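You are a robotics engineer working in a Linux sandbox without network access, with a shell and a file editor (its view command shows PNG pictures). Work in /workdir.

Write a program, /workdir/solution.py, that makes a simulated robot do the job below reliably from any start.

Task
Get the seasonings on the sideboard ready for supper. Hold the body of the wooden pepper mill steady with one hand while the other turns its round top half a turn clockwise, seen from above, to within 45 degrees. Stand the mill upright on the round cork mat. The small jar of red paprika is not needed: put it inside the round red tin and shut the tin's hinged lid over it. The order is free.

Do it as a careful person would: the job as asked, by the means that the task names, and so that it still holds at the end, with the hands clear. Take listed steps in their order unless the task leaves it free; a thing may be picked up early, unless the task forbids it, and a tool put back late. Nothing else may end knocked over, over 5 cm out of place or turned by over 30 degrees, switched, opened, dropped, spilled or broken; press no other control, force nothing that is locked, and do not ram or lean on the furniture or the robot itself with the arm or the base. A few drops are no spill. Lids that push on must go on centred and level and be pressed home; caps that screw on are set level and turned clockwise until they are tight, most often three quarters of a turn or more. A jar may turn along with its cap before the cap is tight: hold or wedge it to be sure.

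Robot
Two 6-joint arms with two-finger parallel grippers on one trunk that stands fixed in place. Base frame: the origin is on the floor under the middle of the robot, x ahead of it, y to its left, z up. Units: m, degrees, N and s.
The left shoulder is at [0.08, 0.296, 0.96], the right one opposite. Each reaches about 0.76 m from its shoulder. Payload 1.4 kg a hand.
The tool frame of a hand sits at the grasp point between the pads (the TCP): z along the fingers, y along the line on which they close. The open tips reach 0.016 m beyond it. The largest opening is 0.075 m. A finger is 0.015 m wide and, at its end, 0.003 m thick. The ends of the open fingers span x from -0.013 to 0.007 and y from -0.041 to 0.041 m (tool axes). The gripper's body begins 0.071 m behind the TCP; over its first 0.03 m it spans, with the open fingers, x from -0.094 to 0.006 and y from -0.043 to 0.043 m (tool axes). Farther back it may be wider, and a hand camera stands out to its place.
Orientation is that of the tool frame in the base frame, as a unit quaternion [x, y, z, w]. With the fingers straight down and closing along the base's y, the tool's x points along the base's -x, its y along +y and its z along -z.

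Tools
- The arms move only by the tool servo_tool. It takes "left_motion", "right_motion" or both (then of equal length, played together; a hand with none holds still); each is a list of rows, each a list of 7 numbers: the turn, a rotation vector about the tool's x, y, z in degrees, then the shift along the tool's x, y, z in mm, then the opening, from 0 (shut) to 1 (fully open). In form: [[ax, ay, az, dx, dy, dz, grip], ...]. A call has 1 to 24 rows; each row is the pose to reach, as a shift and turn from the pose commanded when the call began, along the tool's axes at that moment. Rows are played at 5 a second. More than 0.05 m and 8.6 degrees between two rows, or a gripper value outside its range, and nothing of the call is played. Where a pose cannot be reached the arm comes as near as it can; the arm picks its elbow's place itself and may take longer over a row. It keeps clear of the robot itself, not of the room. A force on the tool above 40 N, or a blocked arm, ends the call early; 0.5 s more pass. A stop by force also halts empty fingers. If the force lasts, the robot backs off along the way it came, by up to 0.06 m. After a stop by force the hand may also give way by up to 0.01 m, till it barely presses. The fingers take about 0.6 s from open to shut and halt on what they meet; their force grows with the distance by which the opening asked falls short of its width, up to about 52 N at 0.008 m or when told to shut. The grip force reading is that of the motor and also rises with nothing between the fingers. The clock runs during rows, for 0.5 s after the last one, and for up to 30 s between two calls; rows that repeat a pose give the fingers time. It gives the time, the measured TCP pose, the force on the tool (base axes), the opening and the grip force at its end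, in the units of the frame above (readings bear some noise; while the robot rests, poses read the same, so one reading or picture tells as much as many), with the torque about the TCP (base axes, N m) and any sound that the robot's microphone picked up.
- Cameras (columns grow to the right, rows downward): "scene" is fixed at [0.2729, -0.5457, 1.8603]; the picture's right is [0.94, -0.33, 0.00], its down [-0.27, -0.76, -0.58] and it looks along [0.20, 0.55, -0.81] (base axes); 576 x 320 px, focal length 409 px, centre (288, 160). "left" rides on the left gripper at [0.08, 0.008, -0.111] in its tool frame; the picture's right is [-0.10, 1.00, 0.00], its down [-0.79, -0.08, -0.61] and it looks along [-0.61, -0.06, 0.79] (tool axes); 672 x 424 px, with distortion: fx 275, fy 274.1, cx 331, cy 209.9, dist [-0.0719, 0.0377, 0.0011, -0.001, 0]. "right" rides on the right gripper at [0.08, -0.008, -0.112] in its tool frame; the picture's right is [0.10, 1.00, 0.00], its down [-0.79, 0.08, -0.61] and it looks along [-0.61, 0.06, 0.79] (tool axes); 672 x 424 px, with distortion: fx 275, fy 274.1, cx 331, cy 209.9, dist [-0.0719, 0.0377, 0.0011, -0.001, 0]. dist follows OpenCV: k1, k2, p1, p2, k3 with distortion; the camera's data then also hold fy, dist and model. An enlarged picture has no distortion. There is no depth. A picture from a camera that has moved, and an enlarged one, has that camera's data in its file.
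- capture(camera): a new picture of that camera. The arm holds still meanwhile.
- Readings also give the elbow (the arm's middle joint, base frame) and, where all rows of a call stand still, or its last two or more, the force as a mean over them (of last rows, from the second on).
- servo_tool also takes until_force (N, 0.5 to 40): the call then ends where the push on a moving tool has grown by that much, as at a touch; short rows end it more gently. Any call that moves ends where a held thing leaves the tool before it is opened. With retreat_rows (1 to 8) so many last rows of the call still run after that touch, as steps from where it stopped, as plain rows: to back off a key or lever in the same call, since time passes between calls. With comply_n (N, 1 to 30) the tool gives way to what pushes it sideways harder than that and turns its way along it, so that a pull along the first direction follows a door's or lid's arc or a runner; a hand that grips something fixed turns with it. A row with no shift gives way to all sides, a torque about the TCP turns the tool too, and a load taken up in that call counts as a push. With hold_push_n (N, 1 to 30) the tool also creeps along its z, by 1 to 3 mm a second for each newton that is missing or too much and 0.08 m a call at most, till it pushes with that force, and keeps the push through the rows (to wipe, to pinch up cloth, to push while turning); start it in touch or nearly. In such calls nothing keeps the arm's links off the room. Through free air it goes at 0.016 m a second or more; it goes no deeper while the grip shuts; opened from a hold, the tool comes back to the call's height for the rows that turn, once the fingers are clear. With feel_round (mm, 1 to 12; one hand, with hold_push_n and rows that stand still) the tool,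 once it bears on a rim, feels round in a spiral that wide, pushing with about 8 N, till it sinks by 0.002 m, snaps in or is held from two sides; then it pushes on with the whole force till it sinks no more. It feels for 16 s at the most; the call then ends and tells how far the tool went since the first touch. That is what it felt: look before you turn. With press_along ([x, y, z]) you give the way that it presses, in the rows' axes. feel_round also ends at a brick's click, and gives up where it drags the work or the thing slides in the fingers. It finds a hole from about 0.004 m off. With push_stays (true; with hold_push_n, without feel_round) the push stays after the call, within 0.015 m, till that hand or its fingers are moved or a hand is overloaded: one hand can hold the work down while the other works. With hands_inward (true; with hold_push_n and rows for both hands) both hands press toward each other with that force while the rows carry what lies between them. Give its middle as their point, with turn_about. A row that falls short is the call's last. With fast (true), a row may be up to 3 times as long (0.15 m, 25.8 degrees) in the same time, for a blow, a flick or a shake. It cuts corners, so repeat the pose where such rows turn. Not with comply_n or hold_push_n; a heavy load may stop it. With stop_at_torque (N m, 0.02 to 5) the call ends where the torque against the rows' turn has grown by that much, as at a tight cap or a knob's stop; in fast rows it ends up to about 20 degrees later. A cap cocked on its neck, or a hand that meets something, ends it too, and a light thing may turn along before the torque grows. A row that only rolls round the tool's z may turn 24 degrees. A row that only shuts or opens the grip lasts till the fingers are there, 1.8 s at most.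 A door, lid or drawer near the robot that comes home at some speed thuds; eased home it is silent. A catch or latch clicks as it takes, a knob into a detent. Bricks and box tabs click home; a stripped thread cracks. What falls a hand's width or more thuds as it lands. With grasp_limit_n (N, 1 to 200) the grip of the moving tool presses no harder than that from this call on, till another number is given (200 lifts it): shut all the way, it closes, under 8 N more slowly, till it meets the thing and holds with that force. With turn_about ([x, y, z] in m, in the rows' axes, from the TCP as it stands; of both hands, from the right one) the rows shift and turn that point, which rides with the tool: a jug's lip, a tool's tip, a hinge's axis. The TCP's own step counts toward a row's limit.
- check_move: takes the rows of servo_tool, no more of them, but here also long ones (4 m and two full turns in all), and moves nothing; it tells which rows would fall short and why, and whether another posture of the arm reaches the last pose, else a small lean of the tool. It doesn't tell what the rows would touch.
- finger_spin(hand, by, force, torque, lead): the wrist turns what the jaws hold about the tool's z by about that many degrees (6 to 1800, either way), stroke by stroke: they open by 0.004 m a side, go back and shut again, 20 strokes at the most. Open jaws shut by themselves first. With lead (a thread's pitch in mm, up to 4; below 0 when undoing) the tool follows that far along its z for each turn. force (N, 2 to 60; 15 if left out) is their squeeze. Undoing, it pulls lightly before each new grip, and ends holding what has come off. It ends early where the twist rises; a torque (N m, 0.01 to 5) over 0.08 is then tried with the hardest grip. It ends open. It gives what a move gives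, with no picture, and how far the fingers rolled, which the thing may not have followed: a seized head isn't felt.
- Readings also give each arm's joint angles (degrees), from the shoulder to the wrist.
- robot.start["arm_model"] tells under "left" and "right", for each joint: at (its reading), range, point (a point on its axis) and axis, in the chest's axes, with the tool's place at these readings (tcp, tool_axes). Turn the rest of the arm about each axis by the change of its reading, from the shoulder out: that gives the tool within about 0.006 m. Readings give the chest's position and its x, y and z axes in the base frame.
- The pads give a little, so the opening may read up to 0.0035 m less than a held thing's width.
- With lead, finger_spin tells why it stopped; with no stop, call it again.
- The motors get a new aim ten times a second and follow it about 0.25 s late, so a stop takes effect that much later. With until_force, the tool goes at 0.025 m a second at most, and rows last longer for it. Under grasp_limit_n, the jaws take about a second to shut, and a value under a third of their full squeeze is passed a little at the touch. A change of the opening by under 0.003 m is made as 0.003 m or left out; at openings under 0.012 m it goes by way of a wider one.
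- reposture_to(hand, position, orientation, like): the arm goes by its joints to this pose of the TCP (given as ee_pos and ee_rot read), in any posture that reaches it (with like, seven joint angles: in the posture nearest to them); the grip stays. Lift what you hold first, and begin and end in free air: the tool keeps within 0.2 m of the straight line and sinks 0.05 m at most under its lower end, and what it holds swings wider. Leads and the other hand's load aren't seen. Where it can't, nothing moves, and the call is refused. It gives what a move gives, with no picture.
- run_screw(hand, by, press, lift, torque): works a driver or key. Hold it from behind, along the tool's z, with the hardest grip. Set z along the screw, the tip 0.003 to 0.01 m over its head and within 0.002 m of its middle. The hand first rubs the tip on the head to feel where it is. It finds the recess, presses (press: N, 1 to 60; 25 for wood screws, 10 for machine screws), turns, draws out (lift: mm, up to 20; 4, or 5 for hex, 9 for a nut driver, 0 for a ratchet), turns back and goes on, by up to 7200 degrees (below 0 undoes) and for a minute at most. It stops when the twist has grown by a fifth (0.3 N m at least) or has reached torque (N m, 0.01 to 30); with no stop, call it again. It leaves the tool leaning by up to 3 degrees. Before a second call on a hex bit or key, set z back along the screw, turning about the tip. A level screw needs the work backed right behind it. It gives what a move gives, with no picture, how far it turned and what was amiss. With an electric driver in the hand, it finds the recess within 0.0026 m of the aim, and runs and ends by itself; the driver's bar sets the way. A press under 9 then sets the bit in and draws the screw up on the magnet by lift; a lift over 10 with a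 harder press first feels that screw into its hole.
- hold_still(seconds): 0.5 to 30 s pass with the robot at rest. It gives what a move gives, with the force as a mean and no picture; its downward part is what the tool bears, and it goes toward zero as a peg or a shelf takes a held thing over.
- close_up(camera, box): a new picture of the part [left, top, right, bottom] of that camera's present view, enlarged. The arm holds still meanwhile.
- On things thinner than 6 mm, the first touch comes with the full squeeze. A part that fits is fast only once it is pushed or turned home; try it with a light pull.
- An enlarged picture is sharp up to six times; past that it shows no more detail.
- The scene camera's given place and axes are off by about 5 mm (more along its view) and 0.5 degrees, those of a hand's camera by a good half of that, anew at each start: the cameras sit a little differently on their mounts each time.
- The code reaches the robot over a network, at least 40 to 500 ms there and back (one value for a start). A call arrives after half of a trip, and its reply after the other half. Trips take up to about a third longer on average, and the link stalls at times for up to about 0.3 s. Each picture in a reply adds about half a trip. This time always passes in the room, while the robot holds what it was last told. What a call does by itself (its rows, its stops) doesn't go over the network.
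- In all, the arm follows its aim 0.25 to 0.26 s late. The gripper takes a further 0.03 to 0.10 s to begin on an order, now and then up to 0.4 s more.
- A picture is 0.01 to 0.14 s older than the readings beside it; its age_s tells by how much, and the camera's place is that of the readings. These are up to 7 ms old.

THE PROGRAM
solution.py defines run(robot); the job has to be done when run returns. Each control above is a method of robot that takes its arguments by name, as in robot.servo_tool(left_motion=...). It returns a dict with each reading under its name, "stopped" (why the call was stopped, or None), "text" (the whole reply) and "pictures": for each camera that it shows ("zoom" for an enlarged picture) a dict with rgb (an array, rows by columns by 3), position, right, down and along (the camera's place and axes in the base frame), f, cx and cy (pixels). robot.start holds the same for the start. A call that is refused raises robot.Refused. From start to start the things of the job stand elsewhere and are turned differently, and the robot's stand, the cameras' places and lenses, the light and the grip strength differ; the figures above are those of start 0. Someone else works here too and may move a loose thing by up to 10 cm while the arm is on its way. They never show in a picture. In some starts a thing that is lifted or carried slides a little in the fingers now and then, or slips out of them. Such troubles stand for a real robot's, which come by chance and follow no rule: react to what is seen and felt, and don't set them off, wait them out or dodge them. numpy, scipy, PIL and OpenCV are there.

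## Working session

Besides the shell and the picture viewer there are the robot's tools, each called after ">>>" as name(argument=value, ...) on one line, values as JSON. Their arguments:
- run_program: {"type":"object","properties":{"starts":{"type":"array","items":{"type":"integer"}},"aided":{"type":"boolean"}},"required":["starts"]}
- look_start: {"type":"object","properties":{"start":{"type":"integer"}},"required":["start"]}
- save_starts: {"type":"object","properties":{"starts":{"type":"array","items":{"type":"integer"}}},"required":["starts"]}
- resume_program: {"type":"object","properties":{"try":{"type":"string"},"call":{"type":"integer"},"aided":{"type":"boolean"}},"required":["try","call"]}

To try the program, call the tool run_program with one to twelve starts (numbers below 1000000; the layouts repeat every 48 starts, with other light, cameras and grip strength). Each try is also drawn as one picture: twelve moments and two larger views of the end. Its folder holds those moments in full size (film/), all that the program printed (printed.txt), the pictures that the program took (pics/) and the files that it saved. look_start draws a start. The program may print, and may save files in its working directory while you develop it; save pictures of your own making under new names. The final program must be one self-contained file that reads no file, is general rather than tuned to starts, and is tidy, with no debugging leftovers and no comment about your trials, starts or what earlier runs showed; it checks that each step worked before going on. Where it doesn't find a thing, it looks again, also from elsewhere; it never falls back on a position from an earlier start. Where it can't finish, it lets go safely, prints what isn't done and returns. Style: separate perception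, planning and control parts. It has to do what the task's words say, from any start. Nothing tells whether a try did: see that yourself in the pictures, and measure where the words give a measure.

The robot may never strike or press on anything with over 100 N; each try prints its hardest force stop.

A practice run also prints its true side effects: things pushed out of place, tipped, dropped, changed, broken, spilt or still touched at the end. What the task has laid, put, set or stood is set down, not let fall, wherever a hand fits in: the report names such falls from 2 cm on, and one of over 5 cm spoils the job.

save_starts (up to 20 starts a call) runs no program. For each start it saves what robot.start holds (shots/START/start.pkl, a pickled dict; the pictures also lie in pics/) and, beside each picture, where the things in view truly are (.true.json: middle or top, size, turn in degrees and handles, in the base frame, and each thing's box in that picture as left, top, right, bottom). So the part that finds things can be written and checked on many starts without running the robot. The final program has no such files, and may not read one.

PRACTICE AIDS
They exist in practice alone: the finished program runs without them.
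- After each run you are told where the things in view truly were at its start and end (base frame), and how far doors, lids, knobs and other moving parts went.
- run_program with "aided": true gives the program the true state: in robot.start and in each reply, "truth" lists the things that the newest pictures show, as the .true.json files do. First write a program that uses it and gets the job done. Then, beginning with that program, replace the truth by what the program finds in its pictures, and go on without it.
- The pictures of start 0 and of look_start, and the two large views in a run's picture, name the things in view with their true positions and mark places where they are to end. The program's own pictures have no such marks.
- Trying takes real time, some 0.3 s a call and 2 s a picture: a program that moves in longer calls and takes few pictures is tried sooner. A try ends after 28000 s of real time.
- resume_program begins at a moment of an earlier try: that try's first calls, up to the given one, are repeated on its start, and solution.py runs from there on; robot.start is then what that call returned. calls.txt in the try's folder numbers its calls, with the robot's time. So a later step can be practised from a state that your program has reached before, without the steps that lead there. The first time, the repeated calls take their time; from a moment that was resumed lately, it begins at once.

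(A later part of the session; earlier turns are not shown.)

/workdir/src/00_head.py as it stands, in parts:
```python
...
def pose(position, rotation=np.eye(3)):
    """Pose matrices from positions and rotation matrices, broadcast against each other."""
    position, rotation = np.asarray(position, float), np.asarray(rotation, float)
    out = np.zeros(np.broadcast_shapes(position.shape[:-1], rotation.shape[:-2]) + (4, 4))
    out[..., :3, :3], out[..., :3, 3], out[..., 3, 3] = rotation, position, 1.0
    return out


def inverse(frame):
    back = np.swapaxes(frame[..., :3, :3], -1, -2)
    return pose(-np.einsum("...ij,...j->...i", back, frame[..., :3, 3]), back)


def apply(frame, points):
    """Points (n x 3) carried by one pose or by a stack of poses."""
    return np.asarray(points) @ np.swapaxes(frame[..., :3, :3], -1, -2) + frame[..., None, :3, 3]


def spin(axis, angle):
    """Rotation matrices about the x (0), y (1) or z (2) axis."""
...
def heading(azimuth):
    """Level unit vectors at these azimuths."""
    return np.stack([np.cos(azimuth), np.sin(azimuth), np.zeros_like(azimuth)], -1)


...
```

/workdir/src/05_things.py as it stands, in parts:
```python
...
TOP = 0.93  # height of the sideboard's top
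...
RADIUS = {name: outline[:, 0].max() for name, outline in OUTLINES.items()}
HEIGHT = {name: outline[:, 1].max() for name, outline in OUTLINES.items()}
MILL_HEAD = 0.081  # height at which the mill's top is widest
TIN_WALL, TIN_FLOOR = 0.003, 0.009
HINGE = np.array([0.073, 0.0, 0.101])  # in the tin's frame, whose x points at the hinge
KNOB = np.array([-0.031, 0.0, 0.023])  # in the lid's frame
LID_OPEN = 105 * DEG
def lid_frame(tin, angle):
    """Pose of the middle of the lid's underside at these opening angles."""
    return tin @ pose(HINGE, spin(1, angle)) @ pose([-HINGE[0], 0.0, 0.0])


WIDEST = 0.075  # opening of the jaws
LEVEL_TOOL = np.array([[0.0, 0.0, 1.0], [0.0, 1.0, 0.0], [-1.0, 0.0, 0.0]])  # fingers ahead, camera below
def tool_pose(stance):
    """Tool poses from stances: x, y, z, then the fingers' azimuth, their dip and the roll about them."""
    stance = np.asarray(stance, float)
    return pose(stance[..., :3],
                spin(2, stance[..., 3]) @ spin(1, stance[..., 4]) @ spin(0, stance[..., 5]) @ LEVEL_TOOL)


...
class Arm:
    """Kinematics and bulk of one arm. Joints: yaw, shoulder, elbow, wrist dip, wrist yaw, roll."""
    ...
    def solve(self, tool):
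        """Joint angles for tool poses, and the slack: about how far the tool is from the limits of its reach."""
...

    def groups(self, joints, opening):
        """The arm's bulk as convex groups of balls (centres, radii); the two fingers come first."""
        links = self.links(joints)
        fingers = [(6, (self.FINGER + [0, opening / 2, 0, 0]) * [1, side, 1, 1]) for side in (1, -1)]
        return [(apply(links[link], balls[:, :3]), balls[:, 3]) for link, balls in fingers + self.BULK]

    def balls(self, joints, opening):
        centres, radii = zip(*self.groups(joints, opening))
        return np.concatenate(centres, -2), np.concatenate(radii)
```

```bash
cd /workdir; python3 - <<'E'
s=open('src/05_things.py').read()
a=s.index("    def groups(self, joints, opening):"); b=s.index("    def balls(self")
s=s[:a]+'''    def groups(self, joints, opening):
        """The arm's bulk as convex groups of balls (centres, radii); the two fingers come first."""
        links = self.links(joints)
        aside = links[6][..., None, :3, 1] * np.asarray(opening)[..., None, None] / 2
        fingers = [(apply(links[6], self.FINGER[:, :3] * [1, side, 1]) + side * aside, self.FINGER[:, 3])
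                   for side in (1, -1)]
        return fingers + [(apply(links[link], balls[:, :3]), balls[:, 3]) for link, balls in self.BULK]

'''+s[b:]
open('src/05_things.py','w').write(s)
E
cat > src/20_planning.py <<'E'
# ======================================================================================
# Planning
# ======================================================================================

ROOMY = 0.02  # a margin beyond which more room is worth nothing
TIGHT = 0.002  # a plan with less margin is not carried out
DECOR_DEPTH = 0.195  # behind this depth the sideboard carries its decorations, and the hands keep out
GRIP_HEIGHT = {"mill": 0.042, "jar": 0.060}
HOLD_HEIGHT, HEAD_GRIP_HEIGHT = 0.030, MILL_HEAD + 0.005
STANDOFF = 0.07  # where a hand halts before a thing, and where it withdraws to
STROKE = 45 * DEG
TIN_OPENING = 0.058


def _section_distance(radial, height, inner, outer, low, high):
    """Signed distance to a ring of rectangular section."""
    across, along = np.maximum(inner - radial, radial - outer), np.maximum(low - height, height - high)
    return np.hypot(np.maximum(across, 0), np.maximum(along, 0)) + np.minimum(np.maximum(across, along), 0)


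def lid_distance(lid, points):
    local = apply(inverse(lid), points)
    disc = _section_distance(np.hypot(local[..., 0], local[..., 1]), local[..., 2], -1, RADIUS["lid"], 0, 0.010)
    return np.minimum(disc, np.linalg.norm(local - KNOB, axis=-1) - 0.012)


def ball_distance(points, balls):
    centres, radii = balls
    squares = (points ** 2).sum(-1)[..., None] + (centres ** 2).sum(-1)[..., None, :]
    return (np.sqrt(np.maximum(squares - 2 * points @ np.swapaxes(centres, -1, -2), 0)) - radii).min(-1)


@dataclass
class World:
    """What a hand has to keep clear of."""

    inward: np.ndarray  # level unit vector from the sideboard's front edge towards its back
    front: float  # the front edge's place along that vector
    things: dict  # name: pose of the middle of its foot
    lid_angle: float
    back: float = DECOR_DEPTH
    other_arm: tuple = None

    def depth(self, points):
        return points @ self.inward - self.front

    def without(self, *names):
        return replace(self, things={name: frame for name, frame in self.things.items() if name not in names})

    def with_thing(self, name, frame):
        return replace(self, things={**self.things, name: frame})

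    def reaching(self, point):
        """The same world with the back boundary moved far enough to grasp at this point."""
        return replace(self, back=max(self.back, self.depth(point) + 0.045))

    def support(self, points):
        """Height of what a thing would stand on at these places."""
        height = np.full(np.shape(points)[:-1], TOP)
        for name, rise in (("mat", HEIGHT["mat"]), ("tin", TIN_FLOOR)):
            if name in self.things:
                over = np.linalg.norm(points[..., :2] - self.things[name][:2, 3], axis=-1) < RADIUS[name]
                height = np.where(over, TOP + rise, height)
        return height

    def distance(self, points, floors=True):
        """Distance to the nearest obstacle; without floors, what a thing may be stood on doesn't count."""
        depth = self.depth(points)
        nearest = self.back - depth
        if floors:
            nearest = np.minimum(nearest, _section_distance(depth, points[..., 2], 0, 9, 0, TOP))
        for name, frame in self.things.items():
            if name == "lid":
                nearest = np.minimum(nearest, lid_distance(frame, points))
            elif floors or name != "mat":
                local = apply(inverse(frame), points)
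                inner = RADIUS["tin"] - TIN_WALL if name == "tin" else -1
                nearest = np.minimum(nearest, _section_distance(np.hypot(local[..., 0], local[..., 1]), local[..., 2],
                                                                inner, RADIUS[name], 0, HEIGHT[name]))
        if self.other_arm is not None:
            centres, radii = self.other_arm
            close = np.all((points > centres.min(0) - 0.11) & (points < centres.max(0) + 0.11), -1)
            nearest[close] = np.minimum(nearest[close], ball_distance(points[close], self.other_arm))
        return nearest


def skin(name):
    """Points on the surface of a small thing, in its own frame."""
    ring = RADIUS[name] * heading(np.arange(8) * np.pi / 4)
    return np.concatenate([ring + level * HEIGHT[name] * UP for level in (0, 0.25, 0.5, 0.75, 1)])


def margins(world, arm, stances, opening):
    """For each stance, the lesser of the arm's clearance and its slack."""
    joints, slack = arm.solve(tool_pose(stances))
    margin, near = slack + 0.003, slack > -0.01
    centres, radii = arm.balls(joints[near], np.broadcast_to(opening, near.shape)[near])
    margin[near] = np.minimum(margin[near], (world.distance(centres) - radii).min(-1))
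    return margin


def load_margins(world, name, frames, floors=False):
    """Clearance of a carried thing at these poses."""
    return world.without(name).distance(apply(frames, skin(name)), floors).min(-1)


def worth(*parts):
    """Score of several margins: mostly the least of them, a little their mean."""
    parts = np.minimum(np.stack(np.broadcast_arrays(*parts)), ROOMY)
    return 0.8 * parts.min(0) + 0.2 * parts.mean(0), parts.min(0)


def search(judge, low, high, first=600, rounds=14, brood=120, seeds=()):
    """Evolutionary search in a box. judge maps rows of parameters to (scores, margins)."""
    rng = np.random.default_rng(0)
    low, high = np.asarray(low, float), np.asarray(high, float)
    trials = np.vstack([*seeds, rng.uniform(low, high, (first, len(low)))])
    scores, rooms = judge(trials)
    for step in range(rounds):
        best = np.argsort(-scores)[:brood // (4 + step) + 2]
        spread = (high - low) * 0.2 * 0.82 ** step * (rng.random((brood, len(low))) < 0.6)
        young = np.clip(trials[rng.choice(best, brood)] + spread * rng.normal(size=spread.shape), low, high)
        trials, (scores, rooms) = np.vstack([trials[best], young]), (
            np.r_[old[best], new] for old, new in zip((scores, rooms), judge(young)))
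    return trials[scores.argmax()], rooms[scores.argmax()]


def between(stances, count):
    """count evenly spread stances on each leg of a chain of stances, with its ends."""
    share = np.arange(1, count + 1)[:, None] / count
    legs = stances[..., :-1, None, :] + np.diff(stances, axis=-2)[..., None, :] * share
    return np.concatenate([stances[..., :1, :], legs.reshape(stances.shape[:-2] + (-1, 6))], -2)


def stances_at(point, azimuth, dip, roll=0.0):
    azimuth, dip, roll = np.broadcast_arrays(azimuth, dip, roll)
    return np.concatenate([np.broadcast_to(point, azimuth.shape + (3,)), np.stack([azimuth, dip, roll], -1)], -1)


def approach(grasp, rise=0.015):
    """The chain from the halt before a thing to the grasp."""
    halt = grasp.copy()
    halt[..., :3] += rise * UP - STANDOFF * heading(grasp[..., 3])
    return np.stack([halt, grasp], -2)


@dataclass
class Plan:
    arm: Arm
    margin: float
    chains: dict = field(default_factory=dict)  # name of a move: its stances


# ---- Carrying ------------------------------------------------------------------------

@dataclass
class Goal:
    """Where a thing is to stand: within spread of a point, the nearer to it the better."""

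    point: np.ndarray
    spread: float
    in_tin: bool = False
    pull: float = 0.3  # margin that is worth giving up for each metre nearer to the point


def _put_box(goal):
    """Bounds of: the spot's x and y, azimuth, the thing's lean, and the way in (x, y, azimuth, dip)."""
    way = np.array([0.03, 0.03, 0.4, 0.6]) * goal.in_tin
    high = np.r_[goal.spread, goal.spread, 85 * DEG, 10 * DEG, way]
    return -high, high


def _resting(name, grip, angles, spot, height):
    """Stances with these angles that put the thing's middle over a spot and its lowest point at a height."""
    points = apply(tool_pose(np.c_[np.zeros((len(angles), 3)), angles]) @ grip, skin(name))
    return np.c_[spot[:, :2] - points.mean(1)[:, :2], height - points[..., 2].min(1), angles]


def _put_chain(world, name, grip, goal, rows):
    """Stances from above the goal down to where the thing, held as grip tells, stands."""
    axis = grip[..., :3, 2] @ LEVEL_TOOL.T
    dip, roll = -np.arctan2(axis[..., 0], np.hypot(axis[..., 1], axis[..., 2])), np.arctan2(axis[..., 1], axis[..., 2])
    angles = np.stack(np.broadcast_arrays(rows[:, 2], dip + rows[:, 3], roll), -1)
    spot = goal.point[:2] + rows[:, :2]
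    down = _resting(name, grip, angles, spot, world.support(spot))
    if not goal.in_tin:
        return np.stack([down + [0, 0, 0.012, 0, 0, 0], down], 1)
    above = _resting(name, grip, angles + np.c_[rows[:, 6:], np.zeros(len(rows))], spot + rows[:, 4:6],
                     TOP + HEIGHT["tin"] + 0.018)
    free = down + np.outer(rows[:, 7], [0, 0, 0, 0, 0.3, 0]) + [0, 0, 0.03, 0, 0, 0]
    return np.stack([above, free, down], 1)


def _judge_put(world, arm, name, grip, goal, rows):
    chain = _put_chain(world, name, grip, goal, rows)
    path = between(chain, 3 if goal.in_tin else 1)
    frames = tool_pose(path) @ grip[..., None, :, :]
    parts = [load_margins(world, name, frames).min(1)]
    if goal.in_tin:
        parts.append(margins(world.without(name), arm, path, TIN_OPENING).min(1))
    else:
        leaving = between(approach(chain[:, -1]), 2)
        parts.append(margins(world.without(name), arm, np.concatenate([path[:, :1], leaving], 1), WIDEST).min(1))
        parts.append(world.depth(frames[:, -1, :3, 3]) - RADIUS[name])
    return parts, goal.pull * np.linalg.norm(rows[:, :2], axis=1) + 0.02 * abs(rows[:, 3]) + 0.002 * abs(rows[:, 6:]).sum(1)


def grasp_stances(name, frame, azimuth, dip):
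    return stances_at(frame[:3, 3] + GRIP_HEIGHT[name] * UP, azimuth, dip)


def plan_carry(world, arm, name, goal):
    """Chooses a grasp with which the thing can be both picked up and stood at the goal."""
    frame = world.things[name]
    world = world.reaching(frame[:3, 3])
    facing = np.arctan2(*(frame[:2, 3] - arm.base[:2])[::-1])

    def judge(rows):
        grasp = grasp_stances(name, frame, rows[:, 0], rows[:, 1])
        path = np.concatenate([between(approach(grasp), 3), grasp[:, None] + [0, 0, 0.02, 0, 0, 0]], 1)
        parts, cost = _judge_put(world, arm, name, inverse(tool_pose(grasp)) @ frame, goal, rows[:, 2:])
        score, margin = worth(margins(world.without(name), arm, path, WIDEST).min(1), *parts)
        return score - cost - 0.002 * abs(rows[:, 0] - facing) - 0.001 * abs(rows[:, 0] - rows[:, 4]), margin

    low, high = _put_box(goal)
    best, margin = search(judge, np.r_[facing - 70 * DEG, 20 * DEG, low], np.r_[facing + 70 * DEG, 55 * DEG, high],
                          rounds=20)
    grasp = grasp_stances(name, frame, *best[:2])
    put = _put_chain(world, name, inverse(tool_pose(grasp)) @ frame, goal, best[None, 2:])[0]
    return Plan(arm, margin, {"pick": approach(grasp), "put": put})


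def plan_put(world, arm, name, grip, goal):
    """Chooses how to stand a thing, held as grip tells, at the goal."""
    def judge(rows):
        parts, cost = _judge_put(world, arm, name, grip, goal, rows)
        score, margin = worth(*parts)
        return score - cost, margin

    best, margin = search(judge, *_put_box(goal), first=300)
    return Plan(arm, margin, {"put": _put_chain(world, name, grip, goal, best[None])[0]})


# ---- Turning the mill's top ----------------------------------------------------------

def turning_chains(foot, angles):
    """The holding and the turning hand's moves for the angles: holder's azimuth and dip, turner's azimuth and dip."""
    hold = stances_at(foot + HOLD_HEIGHT * UP, angles[..., 0], angles[..., 1])
    begin = stances_at(foot + HEAD_GRIP_HEIGHT * UP, angles[..., 2] + STROKE / 2, angles[..., 3])
    return {"hold": approach(hold, 0.005), "reach": approach(begin),
            "stroke": np.stack([begin, begin - [0, 0, 0, STROKE, 0, 0]], -2)}


def plan_turning(world, holder, turner, in_place):
    """Chooses the two grasps and, unless the mill is to stay in place, the spot for them.

    The holder has to come in nearly level, or its fingers would cover the mill's top as well. Its camera then
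    hangs lower than the sideboard's top, so the spot lies near the front edge.
    """
    now = world.things["mill"][:3, 3]
    bare = replace(world.without("mill"), other_arm=None)
    along = np.cross(UP, world.inward)

    def feet(rows):
        if in_place:
            return np.tile(now, (len(rows), 1))
        return np.outer(world.front + rows[:, 4], world.inward) + np.outer(rows[:, 5], along) + TOP * UP

    def judge(rows):
        foot = feet(rows)
        chains = turning_chains(foot, rows)
        stroke = between(chains["stroke"], 2)
        swing = np.concatenate([stroke, chains["reach"][:, :1], approach(stroke[:, -1])[:, :1]], 1)
        held = holder.balls(holder.solve(tool_pose(chains["hold"][:, 1]))[0], 2 * RADIUS["mill"])
        centres, radii = turner.balls(turner.solve(tool_pose(stroke[:, ::2]))[0], WIDEST)
        parts = [margins(bare, holder, between(chains["hold"], 2), WIDEST).min(1),
                 margins(bare, turner, swing, WIDEST).min(1),
                 (ball_distance(centres, (held[0][:, None], held[1])) - radii).min((1, 2))]
        if not in_place:
            parts += [bare.distance(apply(pose(foot + 0.007 * UP), skin("mill"))[:, :8] + 0.04 * UP).min(1) - 0.01,
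                      np.linalg.norm((foot - world.things["mat"][:3, 3])[:, :2], axis=1) - RADIUS["mat"] - 0.04]
        score, margin = worth(*parts)
        return score - 0.004 * (abs(rows[:, 1]) + abs(rows[:, 3])) + 0.05 * rows[:, 4] - 0.005 * np.linalg.norm(
            foot - now, axis=1), margin

    (hold_low, hold_high), (turn_low, turn_high) = (np.sort(-arm.side * np.array(span) * DEG)
                                                    for arm, span in ((holder, (0, 70)), (turner, (20, 100))))
    best, margin = search(judge, [hold_low, 0, turn_low, 5 * DEG, 0.05, -0.2],
                          [hold_high, 15 * DEG, turn_high, 35 * DEG, 0.09, 0.2], first=400, brood=80)
    return Plan(holder, margin, {"foot": feet(best[None])[0], "angles": best[:4]})


# ---- Shutting the lid ----------------------------------------------------------------

def _lid_moves(world, rows, side):
    """Stances and openings that keep the lid's edge between the jaws while it swings down."""
    (place, inset, behind, azimuth, dip, last_azimuth, last_dip, wide, narrow, last) = rows.T[:, :, None]
    share = np.linspace(0, 1, 8)
    angles = world.lid_angle + (last - world.lid_angle) * share
    lids = lid_frame(world.things["tin"], angles)
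    local = (RADIUS["lid"] - inset)[..., None] * heading(place) + (0.004 + behind * (1 - share))[..., None] * UP
    points = np.einsum("nkij,nkj->nki", lids[..., :3, :3], local) + lids[..., :3, 3]
    azimuth, dip = azimuth + (last_azimuth - azimuth) * share, dip + (last_dip - dip) * share
    normal = np.einsum("nkji,nkj->nki", spin(2, azimuth) @ spin(1, dip), side * lids[..., :3, 2])
    stances = stances_at(points, azimuth, dip, np.unwrap(np.arctan2(normal[..., 2], normal[..., 1])))
    return stances, wide + (narrow - wide) * share, angles


def _backed_off(stance, way):
    out = stance.copy()
    out[..., :3] -= way * tool_pose(stance)[..., :3, 2]
    return out


def plan_lid(world, arm):
    """Chooses how the open jaws go astride the lid's edge, to push it over and then to let it down.

    The lid falls shut by itself from about 65 degrees, so the lower the jaws can go with it, the more softly.
    """
    world = world.reaching(world.things["lid"][:3, 3])
    bare, fingers = world.without("lid"), 2 * len(arm.FINGER)

    def judge(rows, side):
        stances, openings, angles = _lid_moves(world, rows, side)
        path = np.concatenate([stances, _backed_off(stances[:, -1:], 0.05)], 1)
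        room = margins(bare, arm, path, np.c_[openings, openings[:, -1]]).min(1)
        entry = between(np.stack([_backed_off(stances[:, 0], 0.06), stances[:, 0]], 1), 3)
        entering = margins(world, arm, entry, openings[:, :1]).min(1)
        lids = lid_frame(world.things["tin"], angles)
        centres, radii = arm.balls(arm.solve(tool_pose(stances))[0], openings)
        gaps = lid_distance(lids, centres) - radii
        tips = np.stack([np.full_like(openings, 0.002), side * openings / 2, np.full_like(openings, 0.016)], -1)
        outer, inner = (apply(inverse(lids) @ tool_pose(stances), (tips * [1, sign, 1])[:, :, None])[:, :, 0]
                        for sign in (1, -1))
        pushes = np.where(angles > 50 * DEG, RADIUS["lid"] - np.hypot(outer[..., 0], outer[..., 1]), 1).min(1)
        bears = np.where(angles < 85 * DEG, RADIUS["lid"] - np.hypot(inner[..., 0], inner[..., 1]), 1).min(1)
        astride = np.minimum(outer[..., 2] - 0.006, -inner[..., 2]).min(1)
        score, margin = worth(room + 0.004, entering + 0.002, gaps[..., :fingers].min((1, 2)) + 0.010,
                              gaps[..., fingers:].min((1, 2)) - 0.005, pushes - 0.005, astride + 0.01)
        lever = (HINGE[0] - outer[:, 0, 0]) - 0.07
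        return (score + 0.2 * np.minimum(bears, 0.015) - 0.012 * rows[:, 9] - 0.03 * rows[:, 7:9].sum(1)
                + 0.1 * np.minimum(lever, 0.02)), margin

    low = [90 * DEG, 0.0, -0.025, -80 * DEG, -10 * DEG, -80 * DEG, -10 * DEG, 0.04, 0.032, 8 * DEG]
    high = [270 * DEG, 0.045, 0.025, 80 * DEG, 60 * DEG, 80 * DEG, 60 * DEG, WIDEST, 0.06, 42 * DEG]
    found = [(side, *search(lambda rows: judge(rows, side), low, high, first=500, rounds=20, brood=80))
             for side in (1, -1)]
    side, best, margin = max(found, key=lambda each: judge(each[1][None], each[0])[0][0])
    stances, openings, angles = (part[0] for part in _lid_moves(world, best[None], side))
    return Plan(arm, margin, {"enter": np.stack([_backed_off(stances[0], 0.06), stances[0]]), "swing": stances,
                              "openings": openings, "angles": angles,
                              "leave": np.stack([stances[-1], _backed_off(stances[-1], 0.05)])})


# ---- Getting there -------------------------------------------------------------------

def plan_path(world, arm, start, end, opening, load=None):
    """A chain of stances from start to end round all obstacles; a load (name, grip) is kept low."""
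    scale = np.array([1, 1, 1, 0.15, 0.15, 0.08])
    count = int(np.clip(np.linalg.norm((end - start) * scale) / 0.04 + 3, 4, 10))

    def chains(rows):
        vias = start + (end - start) * np.array([[1 / 3], [2 / 3]]) + rows.reshape(-1, 2, 6)
        return np.concatenate([np.tile(start, (len(rows), 1, 1)), vias, np.tile(end, (len(rows), 1, 1))], 1)

    def room_along(path):
        room = margins(world, arm, path, opening)
        if load is None:
            return room, 0.0
        frames = tool_pose(path) @ load[1]
        feet = frames[..., :3, 3]
        room = np.minimum.reduce([room, load_margins(world, load[0], frames),
                                  load_margins(world, load[0], frames, floors=True) + 0.012])
        exposure = (feet[..., 2] - TOP + 2 * np.maximum(0.04 - world.depth(feet), 0) + 0.2 * (1 - frames[..., 2, 2]))
        return room, exposure.mean(-1)

    ends = room_along(np.stack([start, end]))[0]

    def judge(rows):
        path = between(chains(rows), count)
        room, exposure = room_along(path)
        steps = np.linalg.norm(np.diff(path, axis=1) * scale, axis=-1)
        gone = np.c_[np.zeros(len(rows)), steps.cumsum(1)]
        wanted = np.minimum(np.minimum(ends[0] + 0.3 * gone, ends[1] + 0.3 * (gone[:, -1:] - gone)), 1.5 * ROOMY)
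        lack = np.maximum(wanted - room, 0)
        score = -lack.max(1) - lack.mean(1) - 0.02 * gone[:, -1] - 0.1 * exposure - 0.1 * steps.max(1)
        return score, (room - np.minimum(wanted - 2 * TIGHT, 0)).min(1)

    straight = np.zeros((1, 12))
    if judge(straight)[1][0] >= min(*ends, 1.5 * ROOMY) - 1e-4 and load is None:
        return Plan(arm, max(min(ends), TIGHT), {"path": np.stack([start, end])})
    bound = np.tile([0.2, 0.15, 0.15, 0.6, 0.6, 0.6 * (load is None)], 2)
    seeds = [straight, np.random.default_rng(1).uniform(-bound, bound, (60, 12)) / 3]
    best, margin = search(judge, -bound, bound, first=100, rounds=16, brood=40, seeds=seeds)
    return Plan(arm, margin, {"path": chains(best[None])[0]})


E
cat > dev/build.sh <<'E'
#!/bin/bash
cd /workdir; cat src/*.py > dev/sol.py; cp dev/sol.py solution.py
E
chmod +x dev/build.sh
cat > dev/common.py <<'E'
import pickle,json,time,sys
sys.path.insert(0,'/workdir/dev')
from sol import *
import sol
np.set_printoptions(precision=3,suppress=True,linewidth=220)
NAMES={'mill':'pepper mill','jar':'paprika jar','mat':'cork trivet','tin':'empty biscuits caddy'}
EDGE={0:.375,5:.375,17:.375,22:.375,42:.375}
for k in [7,11,13,14,24,31,33,38,39,40]: EDGE[k]=.525
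def truth(i):
    s=pickle.load(open(f'/workdir/shots/{i}/start.pkl','rb'))
    T={}
    for c in ['left','right','scene']:
        for t in json.load(open(f'/workdir/shots/{i}/pics/000_{c}.true.json'))['things']: T[t['name']]=t
    return s,T
def true_world(i,T):
    th={k:pose([*T[n]['centre'][:2],TOP],spin(2,(T[n]['yaw']+90)*DEG)) for k,n in NAMES.items()}
    th['lid']=lid_frame(th['tin'],LID_OPEN)
    return World(np.array([1.,0,0]),EDGE.get(i%48,.475),th,LID_OPEN)
E
cat > dev/study2.py <<'E'
from common import *
for i in map(int,sys.argv[1:]):
    s,T=truth(i); L,R=Arm('left',s),Arm('right',s); w=true_world(i,T); t0=time.time()
    p=plan_carry(w,R,'jar',Goal(w.things['tin'][:3,3],.03,True,0.05)); t1=time.time()
    o='%2d jar %5.1f %s %s'%(i,p.margin*1e3,(p.chains['pick'][1,3:5]/DEG).round(),(p.chains['put'][-1,3:5]/DEG).round())
    w=w.without('jar'); p=plan_lid(w,R); t2=time.time()
    o+=' |lid %4d %5.1f %s %s end %d w %s'%((T[NAMES['tin']]['yaw']+270)%360-180,p.margin*1e3,(p.chains['swing'][0,3:]/DEG).round(),(p.chains['swing'][-1,3:]/DEG).round(),p.chains['angles'][-1]/DEG,(p.chains['openings'][[0,-1]]*1e3).round())
    w=w.with_thing('lid',lid_frame(w.things['tin'],0.))
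    p0=plan_turning(w,L,R,True); p=plan_turning(w,L,R,False); t3=time.time()
    o+=' |turn %5.1f %5.1f %s %s'%(p0.margin*1e3,p.margin*1e3,(p.chains['foot'][:2]-[w.front,0]).round(2),(p.chains['angles']/DEG).round())
    c=plan_carry(w,L,'mill',Goal(p.chains['foot'],0.)); w=w.with_thing('mill',pose(p.chains['foot'])); c2=plan_carry(w,L,'mill',Goal(w.things['mat'][:3,3],.02))
    o+=' |mill %5.1f %5.1f'%(c.margin*1e3,c2.margin*1e3)
    print(o.replace('. ',' ').replace('.]',']'),flush=True)
print(t1-t0,t2-t1,t3-t2)
E
dev/build.sh; cd dev; export OMP_NUM_THREADS=1 OPENBLAS_NUM_THREADS=1; (python3 study2.py $(seq 0 23) > s2a.txt 2>&1 &  python3 study2.py $(seq 24 47) > s2b.txt 2>&1; wait); cat s2a.txt s2b.txt | tr -s ' '
```

```text
 0 jar 16.7 [10 43] [ 7 46] |lid -40 20.0 [46 21 13] [ 30 7 -72] end 19 w [70 32] |turn 0.6 3.0 [0.05 0.17] [-50 0 81 15] |mill 20.0 20.0
 1 jar 16.3 [36 41] [30 44] |lid 2 8.7 [61 -9 22] [ 40 46 -78] end 17 w [42 51] |turn -73.0 1.6 [0.05 0.12] [-52 0 77 11] |mill 20.0 20.0
 2 jar 4.6 [-33 20] [-21 27] |lid 101 20.0 [ 9 25 -15] [33 21 72] end 18 w [49 40] |turn -0.3 1.0 [0.05 0.13] [-54 0 71 21] |mill 20.0 20.0
 3 jar 18.3 [28 52] [27 55] |lid -62 20.0 [27 11 15] [ 20 21 -69] end 20 w [69 41] |turn -36.4 2.4 [0.05 0.06] [-54 0 75 18] |mill 2.9 20.0
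 4 jar 16.7 [14 35] [-15 44] |lid -137 20.0 [-35 0 15] [-33 15 -67] end 22 w [65 45] |turn -1.9 2.1 [0.05 0.12] [-53 0 75 13] |mill 20.0 20.0
 5 jar 15.9 [ 8 42] [58 43] |lid -180 19.8 [ 37 26 -44] [59 10 66] end 25 w [71 53] |turn -32.8 3.4 [0.05 0.2 ] [-53 0 83 14] |mill 20.0 20.0
 6 jar 18.6 [28 52] [28 56] |lid 64 20.0 [-22 19 -13] [16 12 77] end 17 w [64 32] |turn -5.8 2.4 [0.05 0.09] [-54 0 75 15] |mill 20.0 20.0
 7 jar 14.7 [15 29] [-44 38] |lid -161 17.7 [-43 24 26] [-50 4 -72] end 18 w [54 33] |turn -6.7 0.4 [0.05 0.09] [-55 0 73 8] |mill 20.0 20.0
 8 jar 17.6 [30 39] [55 48] |lid -180 20.0 [ 50 25 -34] [51 1 67] end 28 w [73 51] |turn -36.4 2.3 [0.05 0.09] [-54 0 75 13] |mill 20.0 20.0
 9 jar 16.2 [32 37] [24 42] |lid 104 20.0 [ 12 29 -14] [59 24 77] end 18 w [56 39] |turn -36.4 2.4 [0.05 0.11] [-54 0 75 14] |mill 20.0 20.0
10 jar 12.5 [25 27] [38 33] |lid -70 20.0 [13 28 10] [-26 19 -78] end 18 w [61 35] |turn -36.4 1.5 [0.05 0.14] [-52 0 76 11] |mill 20.0 20.0
11 jar 4.6 [-4 40] [52 40] |lid -176 20.0 [ 59 23 -30] [61 -2 63] end 32 w [64 55] |turn -33.9 0.4 [0.05 0.09] [-53 0 74 8] |mill 9.3 20.0
12 jar -1.6 [31 20] [70 25] |lid -178 20.0 [ 69 13 -21] [67 -1 68] end 24 w [58 40] |turn -16.1 1.7 [0.05 0.15] [-53 0 76 12] |mill 20.0 20.0
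13 jar 17.1 [21 51] [12 49] |lid 71 20.0 [-24 16 -16] [51 17 84] end 17 w [70 33] |turn -60.0 -1.9 [ 0.06 -0.03] [-37 0 43 35] |mill 19.6 20.0
14 jar 16.0 [26 43] [24 43] |lid 145 20.0 [ 40 32 -21] [48 7 71] end 18 w [54 37] |turn -5.7 -0.0 [0.05 0.1 ] [-55 0 72 9] |mill 20.0 20.0
15 jar 18.6 [27 46] [26 53] |lid -66 20.0 [30 18 16] [ 3 18 -72] end 19 w [59 38] |turn -5.7 2.3 [0.05 0.1 ] [-54 0 75 14] |mill 20.0 20.0
16 jar 16.2 [41 44] [31 44] |lid -97 20.0 [ 1 35 17] [-24 11 -73] end 17 w [47 35] |turn -56.7 2.0 [0.05 0.14] [-53 0 76 13] |mill 20.0 20.0
17 jar 17.8 [ 7 43] [-19 50] |lid -116 20.0 [-14 39 19] [-37 13 -72] end 18 w [48 37] |turn -24.0 3.5 [0.05 0.19] [-53 0 83 14] |mill 20.0 20.0
18 jar 18.8 [19 51] [19 56] |lid -97 20.0 [-2 9 16] [-44 20 -76] end 17 w [72 36] |turn -36.4 2.4 [0.05 0.09] [-53 0 76 14] |mill 20.0 20.0
19 jar -5.5 [-1 20] [85 20] |lid 174 20.0 [ 77 13 -16] [61 1 68] end 23 w [53 41] |turn -36.4 -1.9 [0.06 0.1 ] [-38 0 43 35] |mill 20.0 20.0
20 jar 15.2 [40 28] [ 3 38] |lid -107 20.0 [-7 44 17] [-14 5 -69] end 21 w [65 37] |turn -36.4 2.0 [0.05 0.15] [-54 0 75 13] |mill 20.0 20.0
21 jar 17.7 [29 46] [64 50] |lid -178 20.0 [ 60 23 -28] [67 8 64] end 27 w [59 46] |turn -34.0 1.7 [0.05 0.13] [-52 0 77 12] |mill 20.0 20.0
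22 jar 1.3 [33 43] [17 43] |lid -19 18.0 [60 -5 16] [ 43 26 -72] end 19 w [47 44] |turn -6.1 2.9 [0.05 0.12] [-51 0 79 15] |mill 20.0 20.0
23 jar 18.9 [30 46] [ 6 55] |lid 115 20.0 [ 9 20 -20] [37 12 72] end 18 w [55 36] |turn -36.4 1.4 [0.05 0.12] [-52 0 77 11] |mill 20.0 20.0
2.4847917556762695 2.6527252197265625 3.0934245586395264
24 jar 15.7 [18 37] [-37 42] |lid -160 20.0 [-58 12 17] [-58 1 -67] end 23 w [57 49] |turn -36.4 -1.9 [ 0.07 -0.07] [-35 0 45 35] |mill 19.4 20.0
25 jar 18.6 [23 55] [12 57] |lid -107 20.0 [ 5 39 26] [-35 17 -69] end 21 w [66 50] |turn -4.2 2.2 [0.05 0.09] [-54 0 75 13] |mill 20.0 20.0
26 jar -5.8 [37 33] [36 33] |lid 177 19.7 [ 43 -9 -13] [43 -6 64] end 35 w [74 42] |turn -5.8 2.0 [0.05 0.11] [-52 0 76 13] |mill 20.0 20.0
27 jar 16.4 [32 32] [ 3 42] |lid -85 20.0 [16 5 16] [-21 19 -74] end 18 w [72 38] |turn -5.9 1.8 [0.05 0.12] [-52 0 76 12] |mill 20.0 20.0
28 jar 12.7 [23 44] [41 44] |lid 169 19.9 [ 40 36 -37] [55 5 66] end 25 w [54 59] |turn -13.6 -1.9 [ 0.07 -0.05] [-29 0 51 35] |mill 20.0 20.0
29 jar 15.8 [24 30] [-24 40] |lid -146 20.0 [-45 16 18] [-43 14 -65] end 24 w [63 56] |turn -15.3 2.1 [0.05 0.12] [-53 0 76 13] |mill 20.0 20.0
30 jar 15.6 [34 30] [ 2 40] |lid 83 20.0 [-15 9 -16] [ 5 19 68] end 22 w [66 55] |turn -27.9 2.0 [0.05 0.11] [-53 0 75 13] |mill 20.0 20.0
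31 jar 16.7 [29 33] [-9 43] |lid 66 20.0 [-21 19 -13] [29 19 79] end 17 w [64 34] |turn -31.4 -0.6 [0.05 0.03] [-55 0 69 14] |mill -8.0 20.0
32 jar -27.8 [38 20] [38 20] |lid 69 20.0 [-29 1 -15] [22 19 77] end 17 w [70 35] |turn 0.9 2.0 [0.05 0.12] [-54 0 75 13] |mill 20.0 20.0
33 jar 15.6 [31 30] [-0 39] |lid -104 20.0 [-12 -1 15] [-23 17 -69] end 20 w [52 44] |turn -33.9 -5.8 [0.07 0.13] [-25 1 65 6] |mill 3.6 20.0
34 jar 18.6 [22 55] [29 57] |lid 154 20.0 [ 55 14 -17] [42 2 70] end 21 w [74 37] |turn -0.6 2.1 [0.05 0.06] [-54 0 76 13] |mill 20.0 20.0
35 jar 13.4 [18 51] [ 0 51] |lid -86 20.0 [-0 22 12] [-45 30 -77] end 18 w [69 41] |turn 2.3 -1.9 [0.06 0 ] [-25 0 56 35] |mill 20.0 20.0
36 jar 16.8 [31 40] [56 46] |lid -175 18.9 [-45 23 33] [-52 -1 -70] end 23 w [59 43] |turn -27.8 2.2 [0.05 0.06] [-54 0 73 22] |mill 20.0 20.0
37 jar 18.6 [34 55] [35 57] |lid -5 12.4 [63 -8 19] [ 31 43 -76] end 21 w [43 56] |turn 0.4 1.8 [0.05 0.07] [-54 0 73 18] |mill 20.0 20.0
38 jar 16.2 [29 39] [-7 42] |lid -20 20.0 [57 -6 17] [ 41 27 -66] end 26 w [71 42] |turn -5.7 -0.6 [0.05 0.05] [-55 0 70 12] |mill 20.0 20.0
39 jar 16.3 [30 37] [-17 42] |lid -145 20.0 [-52 16 15] [-55 8 -71] end 18 w [65 36] |turn -30.0 -1.9 [ 0.06 -0.04] [-36 0 45 35] |mill 20.0 20.0
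40 jar 16.3 [23 44] [17 45] |lid -10 16.6 [64 -7 17] [ 62 20 -71] end 19 w [69 35] |turn -20.6 -5.9 [0.06 0.14] [-39 2 51 8] |mill 20.0 20.0
41 jar 15.1 [ 4 44] [62 44] |lid -168 17.5 [-41 12 26] [-43 10 -72] end 20 w [59 40] |turn -15.3 2.1 [0.05 0.11] [-54 0 76 13] |mill 20.0 20.0
42 jar 17.5 [ 3 46] [ 3 50] |lid 56 20.0 [-30 21 -13] [17 16 79] end 17 w [69 33] |turn -36.4 3.0 [0.05 0.19] [-50 0 81 16] |mill 20.0 20.0
43 jar 10.3 [-52 22] [-33 29] |lid 90 20.0 [-13 30 -19] [-1 4 71] end 19 w [62 37] |turn -36.4 2.4 [0.05 0.11] [-54 0 75 14] |mill 20.0 20.0
44 jar 12.8 [20 42] [20 42] |lid -53 20.0 [34 17 14] [-20 32 -80] end 18 w [68 42] |turn -4.2 2.4 [0.05 0.09] [-54 0 75 15] |mill 20.0 20.0
45 jar 16.1 [37 38] [-10 42] |lid -135 20.0 [-34 -0 15] [-34 11 -70] end 20 w [54 40] |turn -36.4 1.9 [0.05 0.13] [-53 0 76 12] |mill 20.0 20.0
46 jar 12.0 [-31 23] [25 32] |lid 68 20.0 [-21 13 -14] [39 25 82] end 17 w [59 37] |turn -36.4 2.1 [0.05 0.13] [-54 0 75 13] |mill 20.0 20.0
47 jar 18.6 [28 55] [23 57] |lid 92 20.0 [-12 17 -19] [51 19 79] end 16 w [75 35] |turn -29.8 2.1 [0.05 0.1 ] [-54 0 76 13] |mill 20.0 20.0
2.7359817028045654 2.978583812713623 3.9620752334594727
```

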